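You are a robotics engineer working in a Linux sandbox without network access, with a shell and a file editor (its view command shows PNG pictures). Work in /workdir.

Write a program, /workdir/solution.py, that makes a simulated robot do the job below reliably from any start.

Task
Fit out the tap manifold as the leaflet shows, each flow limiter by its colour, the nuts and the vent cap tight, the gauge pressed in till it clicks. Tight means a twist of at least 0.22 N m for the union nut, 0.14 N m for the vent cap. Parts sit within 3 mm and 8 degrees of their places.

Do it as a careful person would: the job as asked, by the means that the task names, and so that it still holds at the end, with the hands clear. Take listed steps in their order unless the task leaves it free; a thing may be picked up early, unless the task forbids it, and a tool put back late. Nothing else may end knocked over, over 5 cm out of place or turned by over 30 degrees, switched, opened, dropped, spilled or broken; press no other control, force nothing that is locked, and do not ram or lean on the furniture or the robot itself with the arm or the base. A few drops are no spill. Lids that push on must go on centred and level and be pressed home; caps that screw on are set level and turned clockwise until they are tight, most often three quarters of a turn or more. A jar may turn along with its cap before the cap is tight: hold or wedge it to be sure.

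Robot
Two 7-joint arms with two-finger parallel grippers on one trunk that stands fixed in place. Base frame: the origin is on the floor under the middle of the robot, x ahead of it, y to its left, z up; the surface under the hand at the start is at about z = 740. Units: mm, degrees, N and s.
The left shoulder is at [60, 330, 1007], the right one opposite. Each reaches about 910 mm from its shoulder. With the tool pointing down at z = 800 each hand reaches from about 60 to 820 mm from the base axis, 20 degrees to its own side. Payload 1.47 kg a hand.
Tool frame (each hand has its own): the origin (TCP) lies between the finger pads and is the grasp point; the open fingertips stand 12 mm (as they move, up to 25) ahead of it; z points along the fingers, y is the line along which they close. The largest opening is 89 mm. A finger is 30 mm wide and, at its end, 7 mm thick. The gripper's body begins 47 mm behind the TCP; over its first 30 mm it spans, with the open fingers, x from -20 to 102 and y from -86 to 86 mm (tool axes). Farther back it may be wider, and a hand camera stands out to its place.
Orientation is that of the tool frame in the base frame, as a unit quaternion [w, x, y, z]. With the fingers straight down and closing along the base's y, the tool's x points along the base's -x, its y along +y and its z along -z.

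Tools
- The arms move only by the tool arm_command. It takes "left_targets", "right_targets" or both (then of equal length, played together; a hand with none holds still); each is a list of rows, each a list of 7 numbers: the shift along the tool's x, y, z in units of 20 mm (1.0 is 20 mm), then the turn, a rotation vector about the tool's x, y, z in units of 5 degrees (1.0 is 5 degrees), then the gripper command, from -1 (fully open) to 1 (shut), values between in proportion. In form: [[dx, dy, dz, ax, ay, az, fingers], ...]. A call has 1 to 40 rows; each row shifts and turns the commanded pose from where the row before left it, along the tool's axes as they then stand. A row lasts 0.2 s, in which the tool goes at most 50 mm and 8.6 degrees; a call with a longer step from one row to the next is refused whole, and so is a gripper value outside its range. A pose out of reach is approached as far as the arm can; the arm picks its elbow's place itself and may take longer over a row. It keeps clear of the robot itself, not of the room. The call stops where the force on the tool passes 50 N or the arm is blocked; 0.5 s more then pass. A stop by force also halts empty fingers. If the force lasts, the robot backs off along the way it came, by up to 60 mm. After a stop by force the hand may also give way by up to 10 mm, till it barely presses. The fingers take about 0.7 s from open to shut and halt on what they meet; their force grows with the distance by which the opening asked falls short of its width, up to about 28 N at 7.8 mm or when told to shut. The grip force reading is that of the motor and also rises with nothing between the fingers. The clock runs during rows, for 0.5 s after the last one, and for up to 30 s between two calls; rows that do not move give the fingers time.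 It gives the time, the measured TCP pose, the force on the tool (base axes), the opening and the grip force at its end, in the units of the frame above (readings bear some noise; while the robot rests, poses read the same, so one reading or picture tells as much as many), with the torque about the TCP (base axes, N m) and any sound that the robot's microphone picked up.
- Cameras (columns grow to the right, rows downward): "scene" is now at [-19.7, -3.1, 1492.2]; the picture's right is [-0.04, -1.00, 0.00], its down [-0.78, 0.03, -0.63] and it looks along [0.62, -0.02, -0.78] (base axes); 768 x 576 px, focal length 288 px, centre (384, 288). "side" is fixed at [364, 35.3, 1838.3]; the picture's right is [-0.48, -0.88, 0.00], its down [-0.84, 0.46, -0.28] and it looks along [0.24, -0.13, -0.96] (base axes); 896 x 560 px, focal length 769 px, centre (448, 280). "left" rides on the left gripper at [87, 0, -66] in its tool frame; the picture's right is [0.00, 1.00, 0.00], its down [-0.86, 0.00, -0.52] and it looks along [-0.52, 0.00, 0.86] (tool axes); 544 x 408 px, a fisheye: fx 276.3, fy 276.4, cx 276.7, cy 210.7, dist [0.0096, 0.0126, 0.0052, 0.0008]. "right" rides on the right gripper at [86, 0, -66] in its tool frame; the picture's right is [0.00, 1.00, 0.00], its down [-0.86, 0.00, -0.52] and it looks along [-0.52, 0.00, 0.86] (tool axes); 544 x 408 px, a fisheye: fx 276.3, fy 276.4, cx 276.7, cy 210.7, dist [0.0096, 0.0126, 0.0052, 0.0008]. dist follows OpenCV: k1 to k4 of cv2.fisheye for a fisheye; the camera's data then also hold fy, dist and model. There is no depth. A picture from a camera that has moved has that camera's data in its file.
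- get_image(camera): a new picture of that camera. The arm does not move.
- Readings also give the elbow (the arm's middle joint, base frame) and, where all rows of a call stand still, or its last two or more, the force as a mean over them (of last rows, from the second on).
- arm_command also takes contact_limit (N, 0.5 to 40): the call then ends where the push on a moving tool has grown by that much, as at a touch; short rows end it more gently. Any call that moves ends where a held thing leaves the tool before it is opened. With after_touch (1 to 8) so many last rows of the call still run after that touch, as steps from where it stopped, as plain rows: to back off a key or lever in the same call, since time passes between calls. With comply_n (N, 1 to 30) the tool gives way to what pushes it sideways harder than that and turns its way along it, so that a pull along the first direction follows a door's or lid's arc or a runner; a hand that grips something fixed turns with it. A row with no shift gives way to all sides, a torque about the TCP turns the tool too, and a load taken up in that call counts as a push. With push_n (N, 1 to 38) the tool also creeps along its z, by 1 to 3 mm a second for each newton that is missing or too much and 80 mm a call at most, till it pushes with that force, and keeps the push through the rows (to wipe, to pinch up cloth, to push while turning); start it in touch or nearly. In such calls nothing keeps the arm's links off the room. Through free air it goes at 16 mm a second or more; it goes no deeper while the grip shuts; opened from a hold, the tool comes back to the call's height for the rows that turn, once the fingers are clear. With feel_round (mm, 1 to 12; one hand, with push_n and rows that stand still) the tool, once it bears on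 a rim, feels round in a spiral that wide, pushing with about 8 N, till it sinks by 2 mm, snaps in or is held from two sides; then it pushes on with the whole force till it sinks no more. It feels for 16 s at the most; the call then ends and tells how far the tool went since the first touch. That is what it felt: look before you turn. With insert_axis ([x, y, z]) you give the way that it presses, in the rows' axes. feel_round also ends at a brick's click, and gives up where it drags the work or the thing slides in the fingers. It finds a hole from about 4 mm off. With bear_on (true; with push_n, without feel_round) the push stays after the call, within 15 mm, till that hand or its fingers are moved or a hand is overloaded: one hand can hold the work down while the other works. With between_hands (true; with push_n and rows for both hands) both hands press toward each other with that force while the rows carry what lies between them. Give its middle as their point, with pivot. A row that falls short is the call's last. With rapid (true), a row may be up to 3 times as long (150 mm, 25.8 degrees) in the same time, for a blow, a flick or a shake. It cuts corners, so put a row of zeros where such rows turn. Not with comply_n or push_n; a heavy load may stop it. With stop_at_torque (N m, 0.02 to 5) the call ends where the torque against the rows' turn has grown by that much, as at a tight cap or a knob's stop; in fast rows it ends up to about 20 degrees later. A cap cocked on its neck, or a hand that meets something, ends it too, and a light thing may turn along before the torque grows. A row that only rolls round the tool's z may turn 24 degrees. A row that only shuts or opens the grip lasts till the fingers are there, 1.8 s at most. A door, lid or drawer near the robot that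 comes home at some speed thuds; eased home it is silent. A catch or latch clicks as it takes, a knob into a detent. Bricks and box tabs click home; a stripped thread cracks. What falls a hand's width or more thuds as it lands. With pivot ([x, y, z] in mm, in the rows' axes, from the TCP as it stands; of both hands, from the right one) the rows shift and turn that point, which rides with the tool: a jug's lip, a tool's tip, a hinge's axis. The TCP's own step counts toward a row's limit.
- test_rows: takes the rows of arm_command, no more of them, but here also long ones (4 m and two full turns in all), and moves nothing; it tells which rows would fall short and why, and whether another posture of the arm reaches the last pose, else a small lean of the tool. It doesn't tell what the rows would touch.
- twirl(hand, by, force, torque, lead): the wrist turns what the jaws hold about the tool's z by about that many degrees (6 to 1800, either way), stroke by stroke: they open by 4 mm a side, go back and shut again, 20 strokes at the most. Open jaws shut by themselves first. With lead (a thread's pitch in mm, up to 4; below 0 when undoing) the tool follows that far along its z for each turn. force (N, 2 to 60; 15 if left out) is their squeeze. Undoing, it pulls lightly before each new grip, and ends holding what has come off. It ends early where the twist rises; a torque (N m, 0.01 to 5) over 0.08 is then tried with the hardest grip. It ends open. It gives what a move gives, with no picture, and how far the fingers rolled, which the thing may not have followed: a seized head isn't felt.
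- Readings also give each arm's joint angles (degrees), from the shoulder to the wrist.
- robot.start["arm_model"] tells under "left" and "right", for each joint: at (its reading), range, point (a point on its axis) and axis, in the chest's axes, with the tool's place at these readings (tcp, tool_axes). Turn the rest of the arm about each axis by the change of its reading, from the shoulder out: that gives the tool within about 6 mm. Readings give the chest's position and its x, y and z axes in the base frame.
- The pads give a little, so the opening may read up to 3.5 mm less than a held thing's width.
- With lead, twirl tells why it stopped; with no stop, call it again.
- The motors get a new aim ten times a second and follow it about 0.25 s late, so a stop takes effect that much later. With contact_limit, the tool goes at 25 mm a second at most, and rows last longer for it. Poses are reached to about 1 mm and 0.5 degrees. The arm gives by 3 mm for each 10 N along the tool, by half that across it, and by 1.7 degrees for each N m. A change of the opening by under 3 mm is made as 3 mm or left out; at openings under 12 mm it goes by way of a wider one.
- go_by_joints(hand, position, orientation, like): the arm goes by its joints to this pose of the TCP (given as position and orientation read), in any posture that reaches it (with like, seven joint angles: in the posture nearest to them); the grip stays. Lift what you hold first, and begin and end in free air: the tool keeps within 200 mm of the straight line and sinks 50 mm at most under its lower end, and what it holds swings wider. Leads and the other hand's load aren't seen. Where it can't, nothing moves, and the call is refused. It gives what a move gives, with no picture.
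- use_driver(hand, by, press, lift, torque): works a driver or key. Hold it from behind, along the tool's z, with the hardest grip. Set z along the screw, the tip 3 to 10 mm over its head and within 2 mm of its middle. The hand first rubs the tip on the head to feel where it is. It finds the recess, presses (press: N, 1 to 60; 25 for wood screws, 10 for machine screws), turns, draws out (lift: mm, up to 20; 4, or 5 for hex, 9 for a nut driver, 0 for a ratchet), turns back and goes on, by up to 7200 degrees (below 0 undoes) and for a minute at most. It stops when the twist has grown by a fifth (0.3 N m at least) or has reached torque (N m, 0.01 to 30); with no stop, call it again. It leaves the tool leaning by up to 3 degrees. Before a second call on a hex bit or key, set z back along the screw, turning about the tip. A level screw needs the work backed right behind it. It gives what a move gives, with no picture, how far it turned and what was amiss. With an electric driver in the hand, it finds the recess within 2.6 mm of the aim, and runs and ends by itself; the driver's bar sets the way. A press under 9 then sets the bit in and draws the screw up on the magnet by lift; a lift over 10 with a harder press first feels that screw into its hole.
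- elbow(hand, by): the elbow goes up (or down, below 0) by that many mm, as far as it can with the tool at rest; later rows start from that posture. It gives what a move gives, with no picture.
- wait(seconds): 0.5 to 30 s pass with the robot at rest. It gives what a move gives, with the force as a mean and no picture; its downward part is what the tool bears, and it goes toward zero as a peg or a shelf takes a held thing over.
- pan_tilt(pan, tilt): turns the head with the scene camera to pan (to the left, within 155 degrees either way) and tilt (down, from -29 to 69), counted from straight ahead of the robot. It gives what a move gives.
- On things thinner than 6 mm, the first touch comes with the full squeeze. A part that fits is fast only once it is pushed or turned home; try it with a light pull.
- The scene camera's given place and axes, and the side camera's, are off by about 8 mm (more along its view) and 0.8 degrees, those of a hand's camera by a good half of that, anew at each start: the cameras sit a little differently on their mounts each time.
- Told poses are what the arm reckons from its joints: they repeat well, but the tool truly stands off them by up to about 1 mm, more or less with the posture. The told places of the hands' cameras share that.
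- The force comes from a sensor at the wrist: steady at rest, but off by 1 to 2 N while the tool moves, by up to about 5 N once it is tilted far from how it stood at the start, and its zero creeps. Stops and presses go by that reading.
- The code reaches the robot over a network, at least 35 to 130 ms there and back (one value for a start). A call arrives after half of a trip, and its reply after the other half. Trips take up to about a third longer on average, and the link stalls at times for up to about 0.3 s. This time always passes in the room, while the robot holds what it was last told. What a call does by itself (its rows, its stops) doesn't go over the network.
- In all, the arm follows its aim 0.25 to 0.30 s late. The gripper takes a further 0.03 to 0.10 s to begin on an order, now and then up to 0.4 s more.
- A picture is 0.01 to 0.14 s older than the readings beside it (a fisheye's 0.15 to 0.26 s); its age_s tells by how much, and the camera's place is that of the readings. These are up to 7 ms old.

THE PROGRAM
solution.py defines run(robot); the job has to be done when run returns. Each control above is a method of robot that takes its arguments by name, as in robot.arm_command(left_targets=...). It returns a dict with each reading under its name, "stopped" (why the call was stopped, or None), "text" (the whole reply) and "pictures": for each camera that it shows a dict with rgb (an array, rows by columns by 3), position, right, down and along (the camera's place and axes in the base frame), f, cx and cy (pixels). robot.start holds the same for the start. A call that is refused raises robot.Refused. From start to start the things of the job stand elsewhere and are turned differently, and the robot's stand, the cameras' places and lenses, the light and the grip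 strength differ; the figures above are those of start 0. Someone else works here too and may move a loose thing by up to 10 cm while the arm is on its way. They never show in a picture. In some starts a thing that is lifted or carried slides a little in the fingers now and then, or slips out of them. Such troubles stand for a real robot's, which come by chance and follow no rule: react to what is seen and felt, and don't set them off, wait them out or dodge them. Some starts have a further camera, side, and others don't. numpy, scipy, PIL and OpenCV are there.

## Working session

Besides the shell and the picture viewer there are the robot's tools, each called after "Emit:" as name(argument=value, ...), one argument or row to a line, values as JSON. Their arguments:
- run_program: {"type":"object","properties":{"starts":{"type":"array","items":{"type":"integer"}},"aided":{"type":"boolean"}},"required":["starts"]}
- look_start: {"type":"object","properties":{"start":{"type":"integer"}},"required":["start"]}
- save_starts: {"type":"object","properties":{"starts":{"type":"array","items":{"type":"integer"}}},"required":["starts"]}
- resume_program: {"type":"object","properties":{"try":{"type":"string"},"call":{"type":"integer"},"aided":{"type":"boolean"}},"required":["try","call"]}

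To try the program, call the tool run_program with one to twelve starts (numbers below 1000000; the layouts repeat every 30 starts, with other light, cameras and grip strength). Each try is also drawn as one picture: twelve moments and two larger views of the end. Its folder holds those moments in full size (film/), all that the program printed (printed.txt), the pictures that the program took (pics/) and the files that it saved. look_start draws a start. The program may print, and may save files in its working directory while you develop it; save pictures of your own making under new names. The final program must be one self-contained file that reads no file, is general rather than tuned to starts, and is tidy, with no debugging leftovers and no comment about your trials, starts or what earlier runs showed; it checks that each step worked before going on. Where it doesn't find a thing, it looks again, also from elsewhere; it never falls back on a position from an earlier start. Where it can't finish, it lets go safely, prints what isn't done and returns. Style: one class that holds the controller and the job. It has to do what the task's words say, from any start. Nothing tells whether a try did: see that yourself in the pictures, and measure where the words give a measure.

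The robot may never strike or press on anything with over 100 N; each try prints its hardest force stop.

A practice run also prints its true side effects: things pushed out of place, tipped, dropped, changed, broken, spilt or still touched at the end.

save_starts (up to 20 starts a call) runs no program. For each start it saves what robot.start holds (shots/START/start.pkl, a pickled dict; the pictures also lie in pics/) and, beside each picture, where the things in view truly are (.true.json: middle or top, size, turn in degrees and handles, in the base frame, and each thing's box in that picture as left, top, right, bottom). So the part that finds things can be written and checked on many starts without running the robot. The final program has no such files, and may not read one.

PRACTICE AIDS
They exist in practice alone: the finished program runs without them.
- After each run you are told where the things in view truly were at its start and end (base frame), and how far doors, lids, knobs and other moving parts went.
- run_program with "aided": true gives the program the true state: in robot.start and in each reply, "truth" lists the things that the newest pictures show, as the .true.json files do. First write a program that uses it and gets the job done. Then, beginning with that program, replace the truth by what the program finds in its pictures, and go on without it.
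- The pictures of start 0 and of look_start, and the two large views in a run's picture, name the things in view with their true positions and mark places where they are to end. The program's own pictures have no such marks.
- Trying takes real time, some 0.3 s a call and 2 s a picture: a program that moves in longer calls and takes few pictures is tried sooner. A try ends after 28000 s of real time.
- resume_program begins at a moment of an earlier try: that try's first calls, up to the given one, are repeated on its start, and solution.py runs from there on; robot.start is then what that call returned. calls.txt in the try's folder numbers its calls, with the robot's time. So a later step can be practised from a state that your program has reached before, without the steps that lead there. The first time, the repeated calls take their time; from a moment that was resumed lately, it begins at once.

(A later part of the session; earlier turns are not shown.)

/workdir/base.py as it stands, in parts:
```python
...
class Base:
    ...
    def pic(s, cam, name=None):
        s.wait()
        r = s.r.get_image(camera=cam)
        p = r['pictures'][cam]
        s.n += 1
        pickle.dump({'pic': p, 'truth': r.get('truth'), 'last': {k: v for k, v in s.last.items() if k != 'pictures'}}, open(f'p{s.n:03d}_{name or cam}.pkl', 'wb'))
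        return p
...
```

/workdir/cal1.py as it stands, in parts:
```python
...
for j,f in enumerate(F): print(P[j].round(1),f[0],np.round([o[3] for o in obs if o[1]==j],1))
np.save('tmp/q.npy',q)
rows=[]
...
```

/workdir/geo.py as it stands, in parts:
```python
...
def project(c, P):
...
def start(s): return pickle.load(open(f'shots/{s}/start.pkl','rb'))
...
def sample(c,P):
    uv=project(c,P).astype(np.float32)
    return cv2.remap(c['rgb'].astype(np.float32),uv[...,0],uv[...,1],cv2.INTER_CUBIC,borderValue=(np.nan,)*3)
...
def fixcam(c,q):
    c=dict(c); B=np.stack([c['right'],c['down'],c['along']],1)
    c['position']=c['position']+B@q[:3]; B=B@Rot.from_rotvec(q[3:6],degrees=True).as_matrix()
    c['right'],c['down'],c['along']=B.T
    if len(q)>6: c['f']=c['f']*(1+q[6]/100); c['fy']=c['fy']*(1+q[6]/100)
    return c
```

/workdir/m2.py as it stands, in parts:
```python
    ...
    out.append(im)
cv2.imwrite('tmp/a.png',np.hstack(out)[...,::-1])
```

Emit:
resume_program(
  try="011_start0",
  call=272,
)

```text
start 0: the program ran to its end; ended at 508 s after 62 calls; force stops 0; side effects: none; picture: runs/012_start0/film.png
truly, at the start (base frame, mm): mesh strainer middle [586.0, -69.0, 750.0], turned 119.0 degrees; green flow limiter middle [485.0, -173.0, 748.0], turned 85.0 degrees; hose tail middle [754.0, 160.0, 760.0], turned -25.0 degrees; mesh strainer middle [594.0, -207.0, 750.0], turned 133.0 degrees; orange flow limiter middle [432.0, -389.0, 748.0], turned 29.0 degrees; hose tail middle [432.0, 67.0, 760.0], turned 142.0 degrees; mesh strainer middle [767.0, 5.0, 750.0], turned -124.0 degrees; blue flow limiter middle [384.0, -225.0, 748.0], turned -61.0 degrees; hose tail middle [581.0, 284.0, 760.0], turned 44.0 degrees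; mesh strainer middle [592.0, 29.0, 750.0], turned -68.0 degrees; green flow limiter middle [500.0, -375.0, 748.0], turned -174.0 degrees; hose tail middle [495.0, 56.0, 760.0], turned -52.0 degrees; union nut middle [586.0, -118.0, 752.0], turned -61.0 degrees; union nut middle [578.0, -252.0, 752.0], turned 178.0 degrees; union nut middle [585.0, -338.0, 752.0], turned 165.0 degrees; union nut middle [691.0, -440.0, 752.0], turned -161.0 degrees
truly, at the end (base frame, mm): mesh strainer middle [586.0, -69.0, 750.0], turned 119.0 degrees; hose tail middle [754.0, 160.0, 760.0], turned -25.0 degrees; orange flow limiter middle [432.0, -389.0, 748.0], turned 29.0 degrees; hose tail middle [432.0, 67.0, 760.0], turned 142.0 degrees; mesh strainer middle [767.0, 5.0, 750.0], turned -124.0 degrees; blue flow limiter middle [384.0, -225.0, 748.0], turned -61.0 degrees; hose tail middle [581.0, 284.0, 760.0], turned 44.0 degrees; mesh strainer middle [592.0, 29.0, 750.0], turned -68.0 degrees; green flow limiter middle [500.0, -375.0, 748.0], turned -174.0 degrees; hose tail middle [686.0, -189.0, 838.0], turned -75.0 degrees; union nut middle [586.0, -118.0, 752.0], turned -61.0 degrees; union nut middle [578.0, -252.0, 752.0], turned 178.0 degrees; union nut middle [686.0, -189.0, 821.0], turned -162.0 degrees; union nut middle [691.0, -440.0, 752.0], turned -161.0 degrees; pressure gauge middle [686.0, 75.0, 813.0], turned -133.0 degrees; vent cap middle [686.0, -255.0, 807.0], turned -26.0 degrees
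 0.09, -0.05] op 44.4 27.8  []
push 28 l [682.5  79.1 847.5] e [ -1.3  -3.1 -16.3] F [-12.1, 3.7, 28.2] T [-0.17, 0.61, -0.1] op 44.4 27.6  ['heard: snap']
turn yaw -4.2 r [ 683.9 -254.6  837.4] e [-0.6  1.1 -0.4] F [-4.0, 1.1, 4.6] T [-0.05, 0.21, 0.01] op 26.8 28.1  []
turn yaw -58.3 r [ 684.7 -253.5  837.6] e [-0.09  2.25 -0.2 ] F [-1.3, 2.2, 3.1] T [-0.02, 0.16, 0.0] op 26.8 27.7  []
turn yaw -58.2 r [ 683.2 -251.   834.4] e [-1.5  2.5 -2.7] F [-4.0, 6.6, -0.2] T [0.11, 0.11, 0.0] op 26.8 27.8  []
turn yaw -58.2 r [ 682.6 -250.   835.4] e [-2.1  3.5 -1.2] F [-3.3, 6.3, 0.3] T [0.11, 0.27, -0.01] op 26.8 27.5  []
turn yaw -58.0 r [ 682.4 -250.2  835.2] e [-2.3  3.3 -0.9] F [-2.4, 6.5, 0.0] T [0.16, 0.21, 0.01] op 26.8 27.3  []
turn yaw -58.4 r [ 682.9 -250.3  835.3] e [-1.8  3.2 -0.3] F [-3.7, 7.6, 0.4] T [0.08, 0.25, 0.0] op 26.4 28.3  []
turn yaw -58.1 r [ 682.6 -249.8  835.6] e [-2.1  3.7  0.5] F [-3.1, 5.6, 0.3] T [0.04, 0.3, -0.01] op 26.8 28.0  []
turn yaw -58.4 r [ 683.1 -250.5  835.4] e [-1.6  3.   0.8] F [-3.3, 6.6, 0.2] T [0.15, 0.28, 0.0] op 26.8 27.9  []
turn yaw -58.7 r [ 683.1 -250.8  834.8] e [-1.6  2.7  0.7] F [-3.9, 5.3, 0.3] T [0.14, 0.23, 0.0] op 26.8 27.8  []
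turn yaw -58.7 r [ 683.1 -250.5  834.6] e [-1.6  3.   1. ] F [-4.4, 5.5, 0.1] T [0.14, 0.1, -0.01] op 26.8 27.6  []
turn yaw -48.0 r [ 682.1 -250.5  834.8] e [-2.6  3.   1.7] F [0.1, 1.2, -0.1] T [-0.03, 0.09, -0.21] op 26.4 27.8 stopped in row 17 (right hand): the torque grew by the amount asked; the commanded pose is now the measured one []
turn yaw -50.3 r [ 682.3 -250.4  834.8] e [-0.09 -0.02  0.  ] F [0.5, 0.6, 0.0] T [-0.05, 0.11, 0.17] op 26.4 27.6  []
turn yaw -53.5 r [ 682.5 -250.2  834.8] e [-0.19  0.07  0.  ] F [0.5, 0.3, 0.1] T [-0.08, 0.06, 0.19] op 26.4 28.1  []
turn yaw -56.2 r [ 682.6 -250.3  834.5] e [-0.39 -0.12 -0.3 ] F [0.6, 0.7, -0.2] T [-0.07, 0.09, 0.22] op 26.4 28.0  []
turn yaw -59.4 r [ 682.9 -250.1  834.4] e [-0.4  0.  -0.4] F [0.5, 0.9, -0.1] T [-0.08, 0.13, 0.19] op 26.4 28.1  []
turn yaw -61.8 r [ 683.1 -250.1  834.6] e [-0.51 -0.06 -0.2 ] F [-1.1, 0.0, 0.6] T [-0.06, 0.04, 0.48] op 26.4 28.1  []
turn yaw -64.5 r [ 683.4 -250.1  834.6] e [-0.52 -0.1  -0.2 ] F [-0.6, -0.5, 0.3] T [-0.1, 0.11, 0.57] op 26.8 27.7  []
turn yaw -67.9 r [ 683.9 -249.8  834.6] e [-0.34  0.17 -0.2 ] F [-0.3, 0.1, 0.1] T [-0.06, 0.09, 0.43] op 26.8 27.6  []
turn yaw -71.1 r [ 684.4 -250.2  834.6] e [-0.15 -0.24 -0.2 ] F [0.2, 0.1, -0.1] T [-0.1, 0.18, 0.32] op 26.8 27.7  []
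```

```bash
cd /workdir; head -6 runs/012_start0/printed.txt | cut -c1-200; grep -n "heard" runs/*/printed.txt | cut -c1-100; python3 -c "
import cv2
im=cv2.imread('runs/012_start0/film.png'); print(im.shape)"; ls runs/012_start0/film
```

```text
push 3 l [683.8  82.2 863.8] e [0. 0. 0.] F [0.3, -0.2, 2.7] T [0.05, 0.07, -0.04] op 44.4 27.9  []
push 6 l [683.8  82.1 863.8] e [ 0.  -0.1  0. ] F [-0.9, 0.2, 5.4] T [0.08, 0.12, -0.04] op 44.4 27.3  []
push 10 l [684.   81.8 863.7] e [ 0.2 -0.4 -0.1] F [-2.7, 0.8, 9.2] T [0.11, 0.2, -0.03] op 44.4 28.0  []
push 15 l [684.5  80.3 863.6] e [ 0.7 -1.9 -0.2] F [-2.6, 0.0, 14.3] T [0.06, 0.16, -0.04] op 44.4 27.4  []
push 20 l [685.6  78.1 862.8] e [ 1.8 -4.1 -1. ] F [-1.8, -1.9, 19.0] T [-0.02, 0.09, -0.05] op 44.4 27.8  []
push 28 l [682.5  79.1 847.5] e [ -1.3  -3.1 -16.3] F [-12.1, 3.7, 28.2] T [-0.17, 0.61, -0.1] op 44.4 27.6  ['heard: snap']
runs/012_start0/printed.txt:6:push 28 l [682.5  79.1 847.5] e [ -1.3  -3.1 -16.3] F [-12.1, 3.7, 28.
(1000, 1280, 3)
00_306s.png
01_328s.png
02_347s.png
03_347s.png
04_367s.png
05_387s.png
06_408s.png
07_433s.png
08_456s.png
09_456s.png
10_483s.png
11_508s.png
```

View /workdir/runs/012_start0/film.png

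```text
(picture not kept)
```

```bash
cd /workdir; cat > m3.py <<'EOF'
from geo import *
D=[pickle.load(open(f,'rb'))['pic'] for f in sorted(glob.glob('runs/004*/p[0-9]*.pkl'))]
q=np.load('tmp/q.npy'); D=[fixcam(c,q) for c in D]
S=start(0)['pictures']
def f(u,v,ox,oy): return (543-(u-ox),407-(v-oy))
obs={'bl':[(D[0],f(146,259,0,0)),(D[1],f(645,298,544,0)),(D[2],f(1105,324,1088,0)),(D[3],f(101,709,0,408))],
'br':[(D[0],f(372,245,0,0)),(D[1],f(951,276,544,0)),(D[2],f(1454,324,1088,0)),(D[3],f(507,666,0,408)),(D[4],f(921,667,544,408)),(D[6],f(325,893,0,816))],
'tr':[(D[0],f(362,90,0,0)),(D[2],f(1436,66,1088,0)),(S['scene'],(435,146))],
'tl':[(D[2],f(1111,87,1088,0)),(S['scene'],(316,152)),(S['side'],(109,114))]}
P={}
for k,o in obs.items():
    s=least_squares(lambda p:np.concatenate([project(c,p)-uv for c,uv in o]),[850,0,800]); P[k]=s.x; print(k,s.x.round(),s.fun.round())
u=P['br']-P['bl']; v=P['tr']-P['br']; print(np.linalg.norm(u),np.linalg.norm(v),np.degrees(np.arccos(v[2]/np.linalg.norm(v))))
u/=np.linalg.norm(u); v-=u*(u@v); v/=np.linalg.norm(v)
U,V=np.meshgrid(np.arange(-20,430,.5),np.arange(330,-10,-.5))
im=np.nan_to_num(sample(D[2],P['bl']+U[...,None]*u+V[...,None]*v)).clip(0,255).astype(np.uint8)
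for a in range(0,430,50): cv2.line(im,((a+20)*2,0),((a+20)*2,15),(255,0,0),1); cv2.putText(im,str(a),((a+20)*2,25),0,.4,(255,0,0))
for a in range(0,330,50): cv2.line(im,(885,(330-a)*2),(900,(330-a)*2),(255,0,0),1); cv2.putText(im,str(a),(860,(330-a)*2),0,.4,(255,0,0))
sc=cv2.resize(start(26)['pictures']['scene']['rgb'][60:330,230:560],(831,680),interpolation=cv2.INTER_CUBIC)
cv2.imwrite('tmp/a.png',np.hstack([im,sc])[...,::-1])
EOF
python3 m3.py
```

```text
bl [793. 154. 745.] [ 2.  0. -1. -1. -0. -2.  0.  2.]
br [ 844. -262.  744.] [ 0.  1.  0. -1. -1. -1.  0.  2.  1.  1. -1. -1.]
tr [ 993. -245. 1006.] [2. 1. 1. 0. 7. 2.]
tl [ 948.  178. 1012.] [-0.  1.  4.  3. -1.  0.]
419.8257353790362 302.80527578222393 29.80586244624132
```

View /workdir/tmp/a.png

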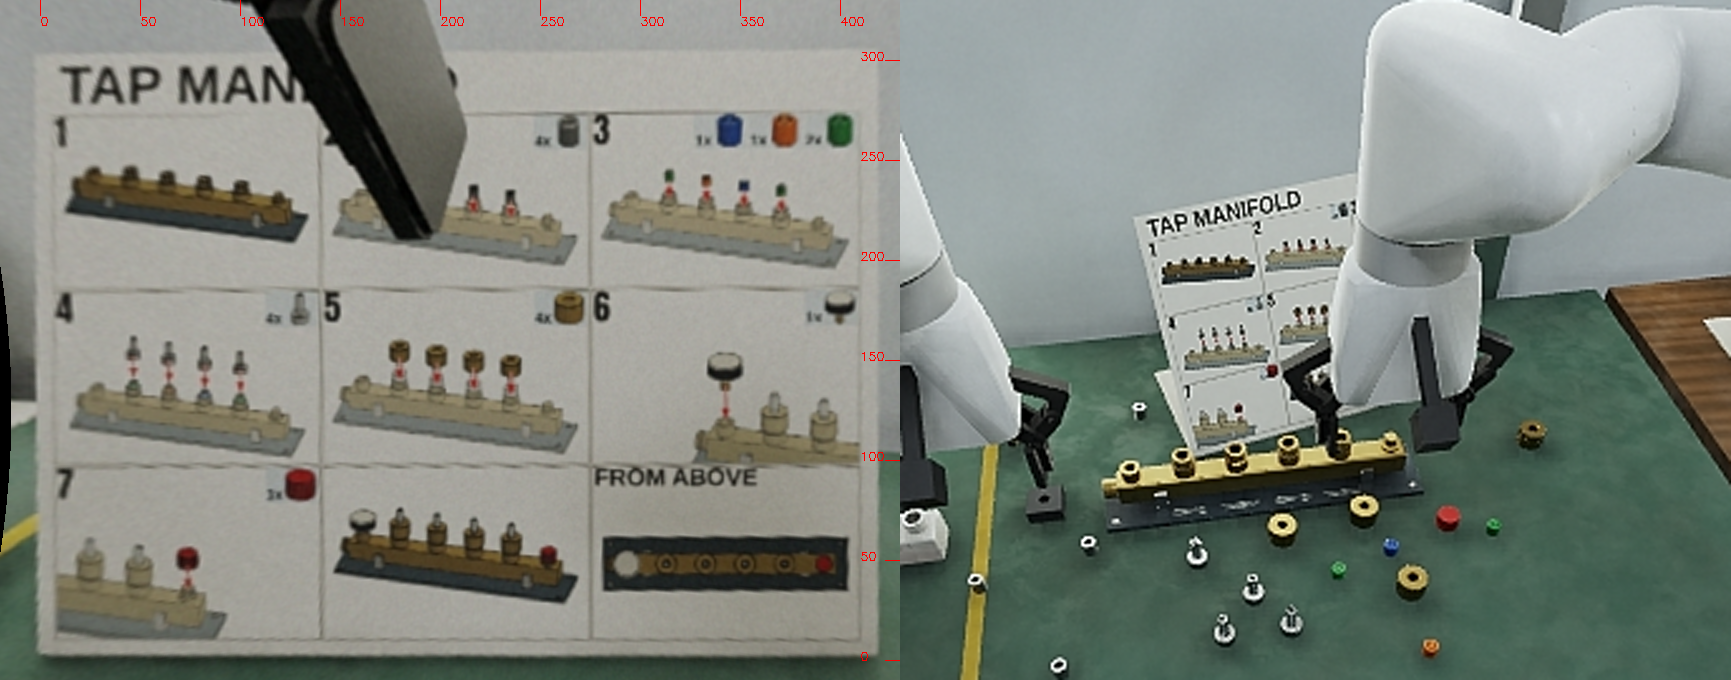

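```bash
cd /workdir; ls; cat geo.py kin.py base.py
```

```text
base.py
cal0.py
cal1.py
e1.py
e2.py
e3.py
e4.py
e5.py
e6.py
e7.py
e8.py
e9.py
geo.py
kin.py
m1.py
m2.py
m3.py
pics
runs
shots
show.py
solution.py
start0
tmp
import numpy as np, cv2, pickle, json, glob
def project(c, P):
    P=np.asarray(P,float); d=P-c['position']
    x=d@c['right']; y=d@c['down']; z=d@c['along']
    if c.get('model')=='fisheye':
        r=np.hypot(x,y); th=np.arctan2(r,z); k=c['dist']; t2=th*th
        td=th*(1+t2*(k[0]+t2*(k[1]+t2*(k[2]+t2*k[3]))))
        s=td/np.maximum(r,1e-9)
        return np.stack([c['cx']+c['f']*x*s, c['cy']+c['fy']*y*s],-1)
    z=np.maximum(z,1e-6)
    return np.stack([c['cx']+c['f']*x/z, c['cy']+c['f']*y/z],-1)
def ray(c, uv):
    uv=np.asarray(uv,float)
    x=(uv[...,0]-c['cx'])/c['f']; y=(uv[...,1]-c['cy'])/c.get('fy',c['f'])
    if c.get('model')=='fisheye':
        td=np.hypot(x,y); th=td.copy(); k=c['dist']
        for _ in range(10):
            t2=th*th; th=td/(1+t2*(k[0]+t2*(k[1]+t2*(k[2]+t2*k[3]))))
        s=np.sin(th)/np.maximum(td,1e-9); x=x*s;y=y*s;z=np.cos(th)
    else: z=np.ones_like(x)
    d=x[...,None]*c['right']+y[...,None]*c['down']+z[...,None]*c['along']
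    return d/np.linalg.norm(d,axis=-1,keepdims=True)
def onplane(c,uv,z):
    d=ray(c,uv); t=(z-c['position'][2])/d[...,2]
    return c['position']+d*t[...,None]
def topdown(c,z,x0=300,x1=950,y0=-550,y1=600,res=1.0):
    xs=np.arange(x1,x0,-res); ys=np.arange(y1,y0,-res)
    X,Y=np.meshgrid(xs,ys,indexing='ij')
    uv=project(c,np.stack([X,Y,np.full_like(X,z)],-1)).astype(np.float32)
    return cv2.remap(c['rgb'],uv[...,0],uv[...,1],cv2.INTER_CUBIC)
def start(s): return pickle.load(open(f'shots/{s}/start.pkl','rb'))
def truth(s): return json.load(open(f'shots/{s}/pics/000_scene.true.json'))['things']
from scipy.ndimage import map_coordinates, gaussian_filter1d
from scipy.optimize import least_squares
from scipy.spatial.transform import Rotation as Rot
def sample(c,P):
    uv=project(c,P).astype(np.float32)
    return cv2.remap(c['rgb'].astype(np.float32),uv[...,0],uv[...,1],cv2.INTER_CUBIC,borderValue=(np.nan,)*3)
def ringfit(c,p,r,sign,span=3.0,chan=lambda v:v.mean(-1)):
    p=np.array(p,float); a=np.linspace(0,2*np.pi,48,endpoint=False); e=np.stack([np.cos(a),np.sin(a),0*a],-1)
    for it in range(4):
        rr=np.arange(r-span,r+span+.01,0.1)
        v=chan(sample(c,p+e[:,None]*rr[None,:,None]))
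        if np.isnan(v).any(): return None
        g=sign*gaussian_filter1d(v,2.5,axis=1,order=1,mode='nearest')
        k=g.argmax(1); pts=p[:2]+e[:,:2]*rr[k][:,None]
        s=least_squares(lambda q:np.hypot(*(pts-q[:2]).T)-q[2],[*p[:2],r],loss='cauchy',f_scale=0.25)
        p[:2]=s.x[:2]; span=max(1.5,span*0.7)
    return p,s.x[2],np.mean(abs(s.fun)<0.4)
def fixcam(c,q):
    c=dict(c); B=np.stack([c['right'],c['down'],c['along']],1)
    c['position']=c['position']+B@q[:3]; B=B@Rot.from_rotvec(q[3:6],degrees=True).as_matrix()
    c['right'],c['down'],c['along']=B.T
    if len(q)>6: c['f']=c['f']*(1+q[6]/100); c['fy']=c['fy']*(1+q[6]/100)
    return c
from geo import *
from base import lean
class Arm:
    def __init__(s,m,chest):
        s.at=np.array(m['at']); s.pt=np.array(m['point'])+chest; s.ax=np.array(m['axis']); s.ax/=np.linalg.norm(s.ax,axis=1)[:,None]
        s.tcp=np.array(m['tcp'])+chest; s.R=Rot.from_matrix(np.array(m['tool_axes']).T).as_matrix(); s.rng=np.array(m['range'])
    def fk(s,q):
        R=np.eye(3); t=np.zeros(3); P=[];A=[]
        for p,a,d in zip(s.pt,s.ax,np.radians(q-s.at)):
            P.append(R@p+t); A.append(R@a)
            Q=cv2.Rodrigues(a*d)[0]; t=R@(p-Q@p)+t; R=R@Q
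        return R@s.tcp+t,R@s.R,np.array(P),np.array(A)
    def ik(s,p,R,q):
        q=np.array(q,float)
        for it in range(60):
            pp,RR,P,A=s.fk(q)
            e=np.r_[p-pp,200*cv2.Rodrigues(R@RR.T)[0].ravel()]
            J=np.vstack([np.cross(A,pp-P).T,200*A.T]); w=5.0
            J=np.vstack([J,w*np.eye(7)[[2,4]]]); e2=np.r_[e,-w*np.radians(q[[2,4]])]
            dq=np.degrees(np.linalg.solve(J.T@J+4*np.eye(7),J.T@e2)); q+=dq*min(1,15/max(1e-9,abs(dq).max()))
            if abs(dq).max()<0.05: break
        return q,np.linalg.norm(e)
if __name__=='__main__':
    d=start(0)
    for h,sg in(('right',-1),('left',1)):
        a=Arm(d['arm_model'][h],np.array(d['chest position']))
        print(h,a.fk(np.array([0,0,0,90,0,90,0.]))[:2])
    a=Arm(d['arm_model']['right'],np.array(d['chest position']))
    print(a.fk(np.array([24.4, 25.9, -10.9, 114.0, 32.8, 12.3, -34.5]))[0])
    for z in (770,850):
      for D in (300,350,400,450,500,550,600,650,700,750,800,850):
        out=[]
        for t in (0,10,20,30,40):
            q,e=a.ik(np.array([60+D,-330,z]),lean(0,t),[0,20,0,110,0,30,0]); out.append('%5.0f%5.0f'%(q[3],q[5]) if e<1 else ' '*10)
        print(z,D,' |'.join(out))
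    for D,t in ((400,0),(400,15),(400,30),(550,15),(550,30),(700,15),(700,30),(780,30)):
        print(D,t,[a.ik(np.array([60+D,-330,770]),lean(y,t),[0,20,0,110,0,30,0])[0][[2,4,5,6]].round().tolist() for y in (10,25,45)])
import numpy as np, cv2, pickle
from scipy.spatial.transform import Rotation as Rot
np.set_printoptions(suppress=True, precision=2, linewidth=200)
DOWN = np.diag([-1.0, 1.0, -1.0]); UP = np.array([0, 0, 1.0])
def rz(a): return Rot.from_euler('z', a, degrees=True).as_matrix()
def qmat(q): return Rot.from_quat([q[1], q[2], q[3], q[0]]).as_matrix()
def lean(yaw, tilt):
    t = np.radians(tilt); c, n = np.cos(t), np.sin(t)
    return rz(yaw) @ np.array([[c, 0, n], [0, -1, 0], [n, 0, -c]])
def tip(o): return 12 + np.sqrt(55 ** 2 - (35.465 - (89 - o) / 2) ** 2) - 42.04
def tcp_for(p, yaw, tilt, o, a):
    R = lean(yaw, tilt)
    return np.array(p, float) - a * rz(yaw)[:, 0] - R @ [-15, 0, tip(o)], R
MODEL = {'left': {'at': [39.79, -13.95, -13.91, 119.74, -3.47, 73.97, -152.81], 'range': [[-175.0, 175.0], [-116.0, 118.0], [-175.0, 175.0], [-3.0, 181.0], [-175.0, 175.0], [-95.0, 178.0], [-175.0, 175.0]], 'point': [[60.0, 330.0, 0.0], [60.0, 330.0, 0.0], [5.7, 375.2, 284.4], [51.8, 353.2, 296.6], [365.6, 197.0, 275.6], [365.6, 197.0, 275.6], [433.0, 162.3, 178.5]], 'axis': [[0.0, 0.0, -1.0], [0.64, 0.7684, 0.0], [0.1852, -0.1543, -0.9705], [0.4419, 0.8952, -0.058], [-0.854, 0.4396, 0.2783], [0.4577, 0.8891, 0.0002], [0.0018, -0.0011, 1.0]], 'slides': [False, False, False, False, False, False, False], 'tcp': [432.7, 162.5, 28.7], 'tool_axes': [[-1.0, 0.0009, 0.0018], [0.0009, 1.0, 0.0011], [-0.0018, 0.0011, -1.0]]}, 'right': {'at': [62.85, -35.42, -24.7, 121.98, -13.98, 90.94, -137.88], 'range': [[-175.0, 175.0], [-116.0, 118.0], [-175.0, 175.0], [-3.0, 181.0],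 [-175.0, 175.0], [-95.0, 178.0], [-175.0, 175.0]], 'point': [[60.0, -330.0, 0.0], [60.0, -330.0, 0.0], [-17.5, -481.1, 238.8], [19.8, -456.5, 266.4], [285.6, -241.6, 346.7], [285.6, -241.6, 346.7], [341.9, -190.7, 249.6]], 'axis': [[0.0, 0.0, 1.0], [-0.8898, 0.4563, 0.0], [-0.2644, -0.5157, 0.8149], [-0.6531, 0.7175, 0.2421], [0.742, 0.6703, 0.0149], [-0.6704, 0.742, 0.0005], [-0.0015, -0.0006, -1.0]], 'slides': [False, False, False, False, False, False, False], 'tcp': [341.7, -190.8, 99.8], 'tool_axes': [[-1.0, 0.0005, 0.0015], [0.0005, 1.0, -0.0006], [-0.0015, -0.0006, -1.0]]}}
class Arm:
    def __init__(s,m,chest):
        s.at=np.array(m['at']); s.pt=np.array(m['point'])+chest; s.ax=np.array(m['axis']); s.ax/=np.linalg.norm(s.ax,axis=1)[:,None]
        s.tcp=np.array(m['tcp'])+chest; s.R=Rot.from_matrix(np.array(m['tool_axes']).T).as_matrix(); s.rng=np.array(m['range'])
    def fk(s,q):
        R=np.eye(3); t=np.zeros(3); P=[];A=[]
        for p,a,d in zip(s.pt,s.ax,np.radians(q-s.at)):
            P.append(R@p+t); A.append(R@a)
            Q=cv2.Rodrigues(a*d)[0]; t=R@(p-Q@p)+t; R=R@Q
        return R@s.tcp+t,R@s.R,np.array(P),np.array(A)
    def ik(s,p,R,q):
        q=np.array(q,float)
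        for it in range(60):
            pp,RR,P,A=s.fk(q)
            e=np.r_[p-pp,200*cv2.Rodrigues(R@RR.T)[0].ravel()]
            J=np.vstack([np.cross(A,pp-P).T,200*A.T]); w=5.0
            J=np.vstack([J,w*np.eye(7)[[2,4]]]); e2=np.r_[e,-w*np.radians(q[[2,4]])]
            dq=np.degrees(np.linalg.solve(J.T@J+4*np.eye(7),J.T@e2)); q+=dq*min(1,15/max(1e-9,abs(dq).max()))
            if abs(dq).max()<0.05: break
        return q,np.linalg.norm(e)
class Base:
    def __init__(s, robot):
        s.r = robot; s.last = robot.start; s.n = 0
        s.grip = {h: 1.0 - 2 * s.last[h + '_opening'] / 89 if s.last[h + '_grasp_force'] < 5 else 1.0 for h in ('left', 'right')}
        s.grip = {h: float(np.clip(g, -1, 1)) for h, g in s.grip.items()}
        s.cmd = {h: s.pose(h) for h in ('left', 'right')}
        s.arm = {h: Arm(MODEL[h], np.array([0, 0, 1007.1])) for h in s.cmd}
    def pose(s, h):
        return np.array(s.last[h + '_position'], float), qmat(s.last[h + '_orientation'])
    def say(s, tag, h):
        pp, RR = s.pose(h); p, R = s.cmd[h]
        print(tag, h[0], pp, 'e', pp - p, 'F', s.last[h + '_contact_force'], 'T', s.last[h + '_wrist_torque'], 'op', s.last[h + '_opening'], s.last[h + '_grasp_force'], s.last['stopped'] or '', [l for l in s.last['text'].split('\n') if not l.startswith(('left', 'right', 'chest', 'head', 't:', 'stopped'))])
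    def go(s, h, p, R=None, step=45., astep=8., tag=None, **kw):
        p0, R0 = s.cmd[h]
        if R is None: R = R0
        rv = Rot.from_matrix(R0.T @ R).as_rotvec(degrees=True)
        d = np.array(p, float) - p0
        n = int(max(1, np.ceil(np.linalg.norm(d) / step), np.ceil(np.linalg.norm(rv) / astep)))
        out = []; Rc = R0
        for i in range(n):
            out.append([float(v) for v in list(Rc.T @ d / n / 20) + list(rv / n / 5) + [s.grip[h]]])
            Rc = Rc @ Rot.from_rotvec(rv / n, degrees=True).as_matrix()
        s.last = s.r.arm_command(**{h + '_targets': out}, **kw)
        s.cmd[h] = (np.array(p, float), R)
        if tag or s.last['stopped']: s.say(tag or 'go', h)
        if s.last['stopped']: s.cmd[h] = s.pose(h)
        return s.last
    def wait(s, h=None, t=0.5, tag='wait'):
        s.last = s.r.wait(seconds=t)
        if h: s.say(tag, h)
    def pic(s, cam, name=None):
        s.wait()
        r = s.r.get_image(camera=cam)
        p = r['pictures'][cam]
        s.n += 1
        pickle.dump({'pic': p, 'truth': r.get('truth'), 'last': {k: v for k, v in s.last.items() if k != 'pictures'}}, open(f'p{s.n:03d}_{name or cam}.pkl', 'wb'))
        return p
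    def flip(s):
        s.last = s.r.arm_command(left_targets=[[0, 0, 0, 0, 0, -4.5, -1.0]] * 8, right_targets=[[0, 0, 0, 0, 0, 4.5, -1.0]] * 8)
        for h in s.cmd: s.cmd[h] = (s.cmd[h][0], s.cmd[h][1] @ rz(180))
    def fingers(s, h, o, tag=None):
        s.grip[h] = float(np.clip(1 - 2 * o / 89, -1, 1))
        s.last = s.r.arm_command(**{h + '_targets': [[0, 0, 0, 0, 0, 0, s.grip[h]]]})
        if tag: s.say(tag, h)
    def settle(s, h, p, n=3, tol=0.3):
        for i in range(n):
            e = np.array(p) - s.pose(h)[0]
            if np.linalg.norm(e) < tol: break
            s.go(h, s.cmd[h][0] + e); print('  settle', e, '->', np.array(p) - s.pose(h)[0])
    def turn(s, h, c, ang, dz=0, per=7., tag='turn', **kw):
        p0, R0 = s.cmd[h]; n = int(np.ceil(abs(ang) / per))
        ax = R0.T @ UP
        rows = [[float(v) for v in list(ax * dz / n / 20) + list(ax * ang / n / 5) + [s.grip[h]]]] * n
        piv = R0.T @ (np.array([c[0], c[1], p0[2]]) - p0)
        s.last = s.r.arm_command(**{h + '_targets': rows}, pivot=[float(v) for v in piv], **kw)
        cc = np.array([c[0], c[1], p0[2]])
        s.cmd[h] = (cc + rz(ang) @ (p0 - cc) + dz * UP, rz(ang) @ R0)
        R = s.pose(h)[1]
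        if tag: s.say(tag + ' yaw %.1f' % np.degrees(np.arctan2(R[0, 1], -R[1, 1])), h)
        if s.last['stopped']: s.cmd[h] = s.pose(h)
    def jgo(s, h, p, R):
        sg = 1 if h == 'left' else -1
        az = np.degrees(np.arctan2(p[1] - sg * 330, p[0] - 60))
        q, e = s.arm[h].ik(np.array(p, float), R, [-sg * az, 20, 0, 110, 0, 30, 0])
        x, y, z, w = Rot.from_matrix(R).as_quat(); t = s.last['t']
        s.last = s.r.go_by_joints(hand=h, position=[float(v) for v in p], orientation=[float(v) for v in (w, x, y, z)], like=[float(v) for v in q])
        s.cmd[h] = (np.array(p, float), R); s.say('jgo', h); print('   ', q.round(), s.last[h + '_joint angles'], round(s.last['t'] - t, 1))
```

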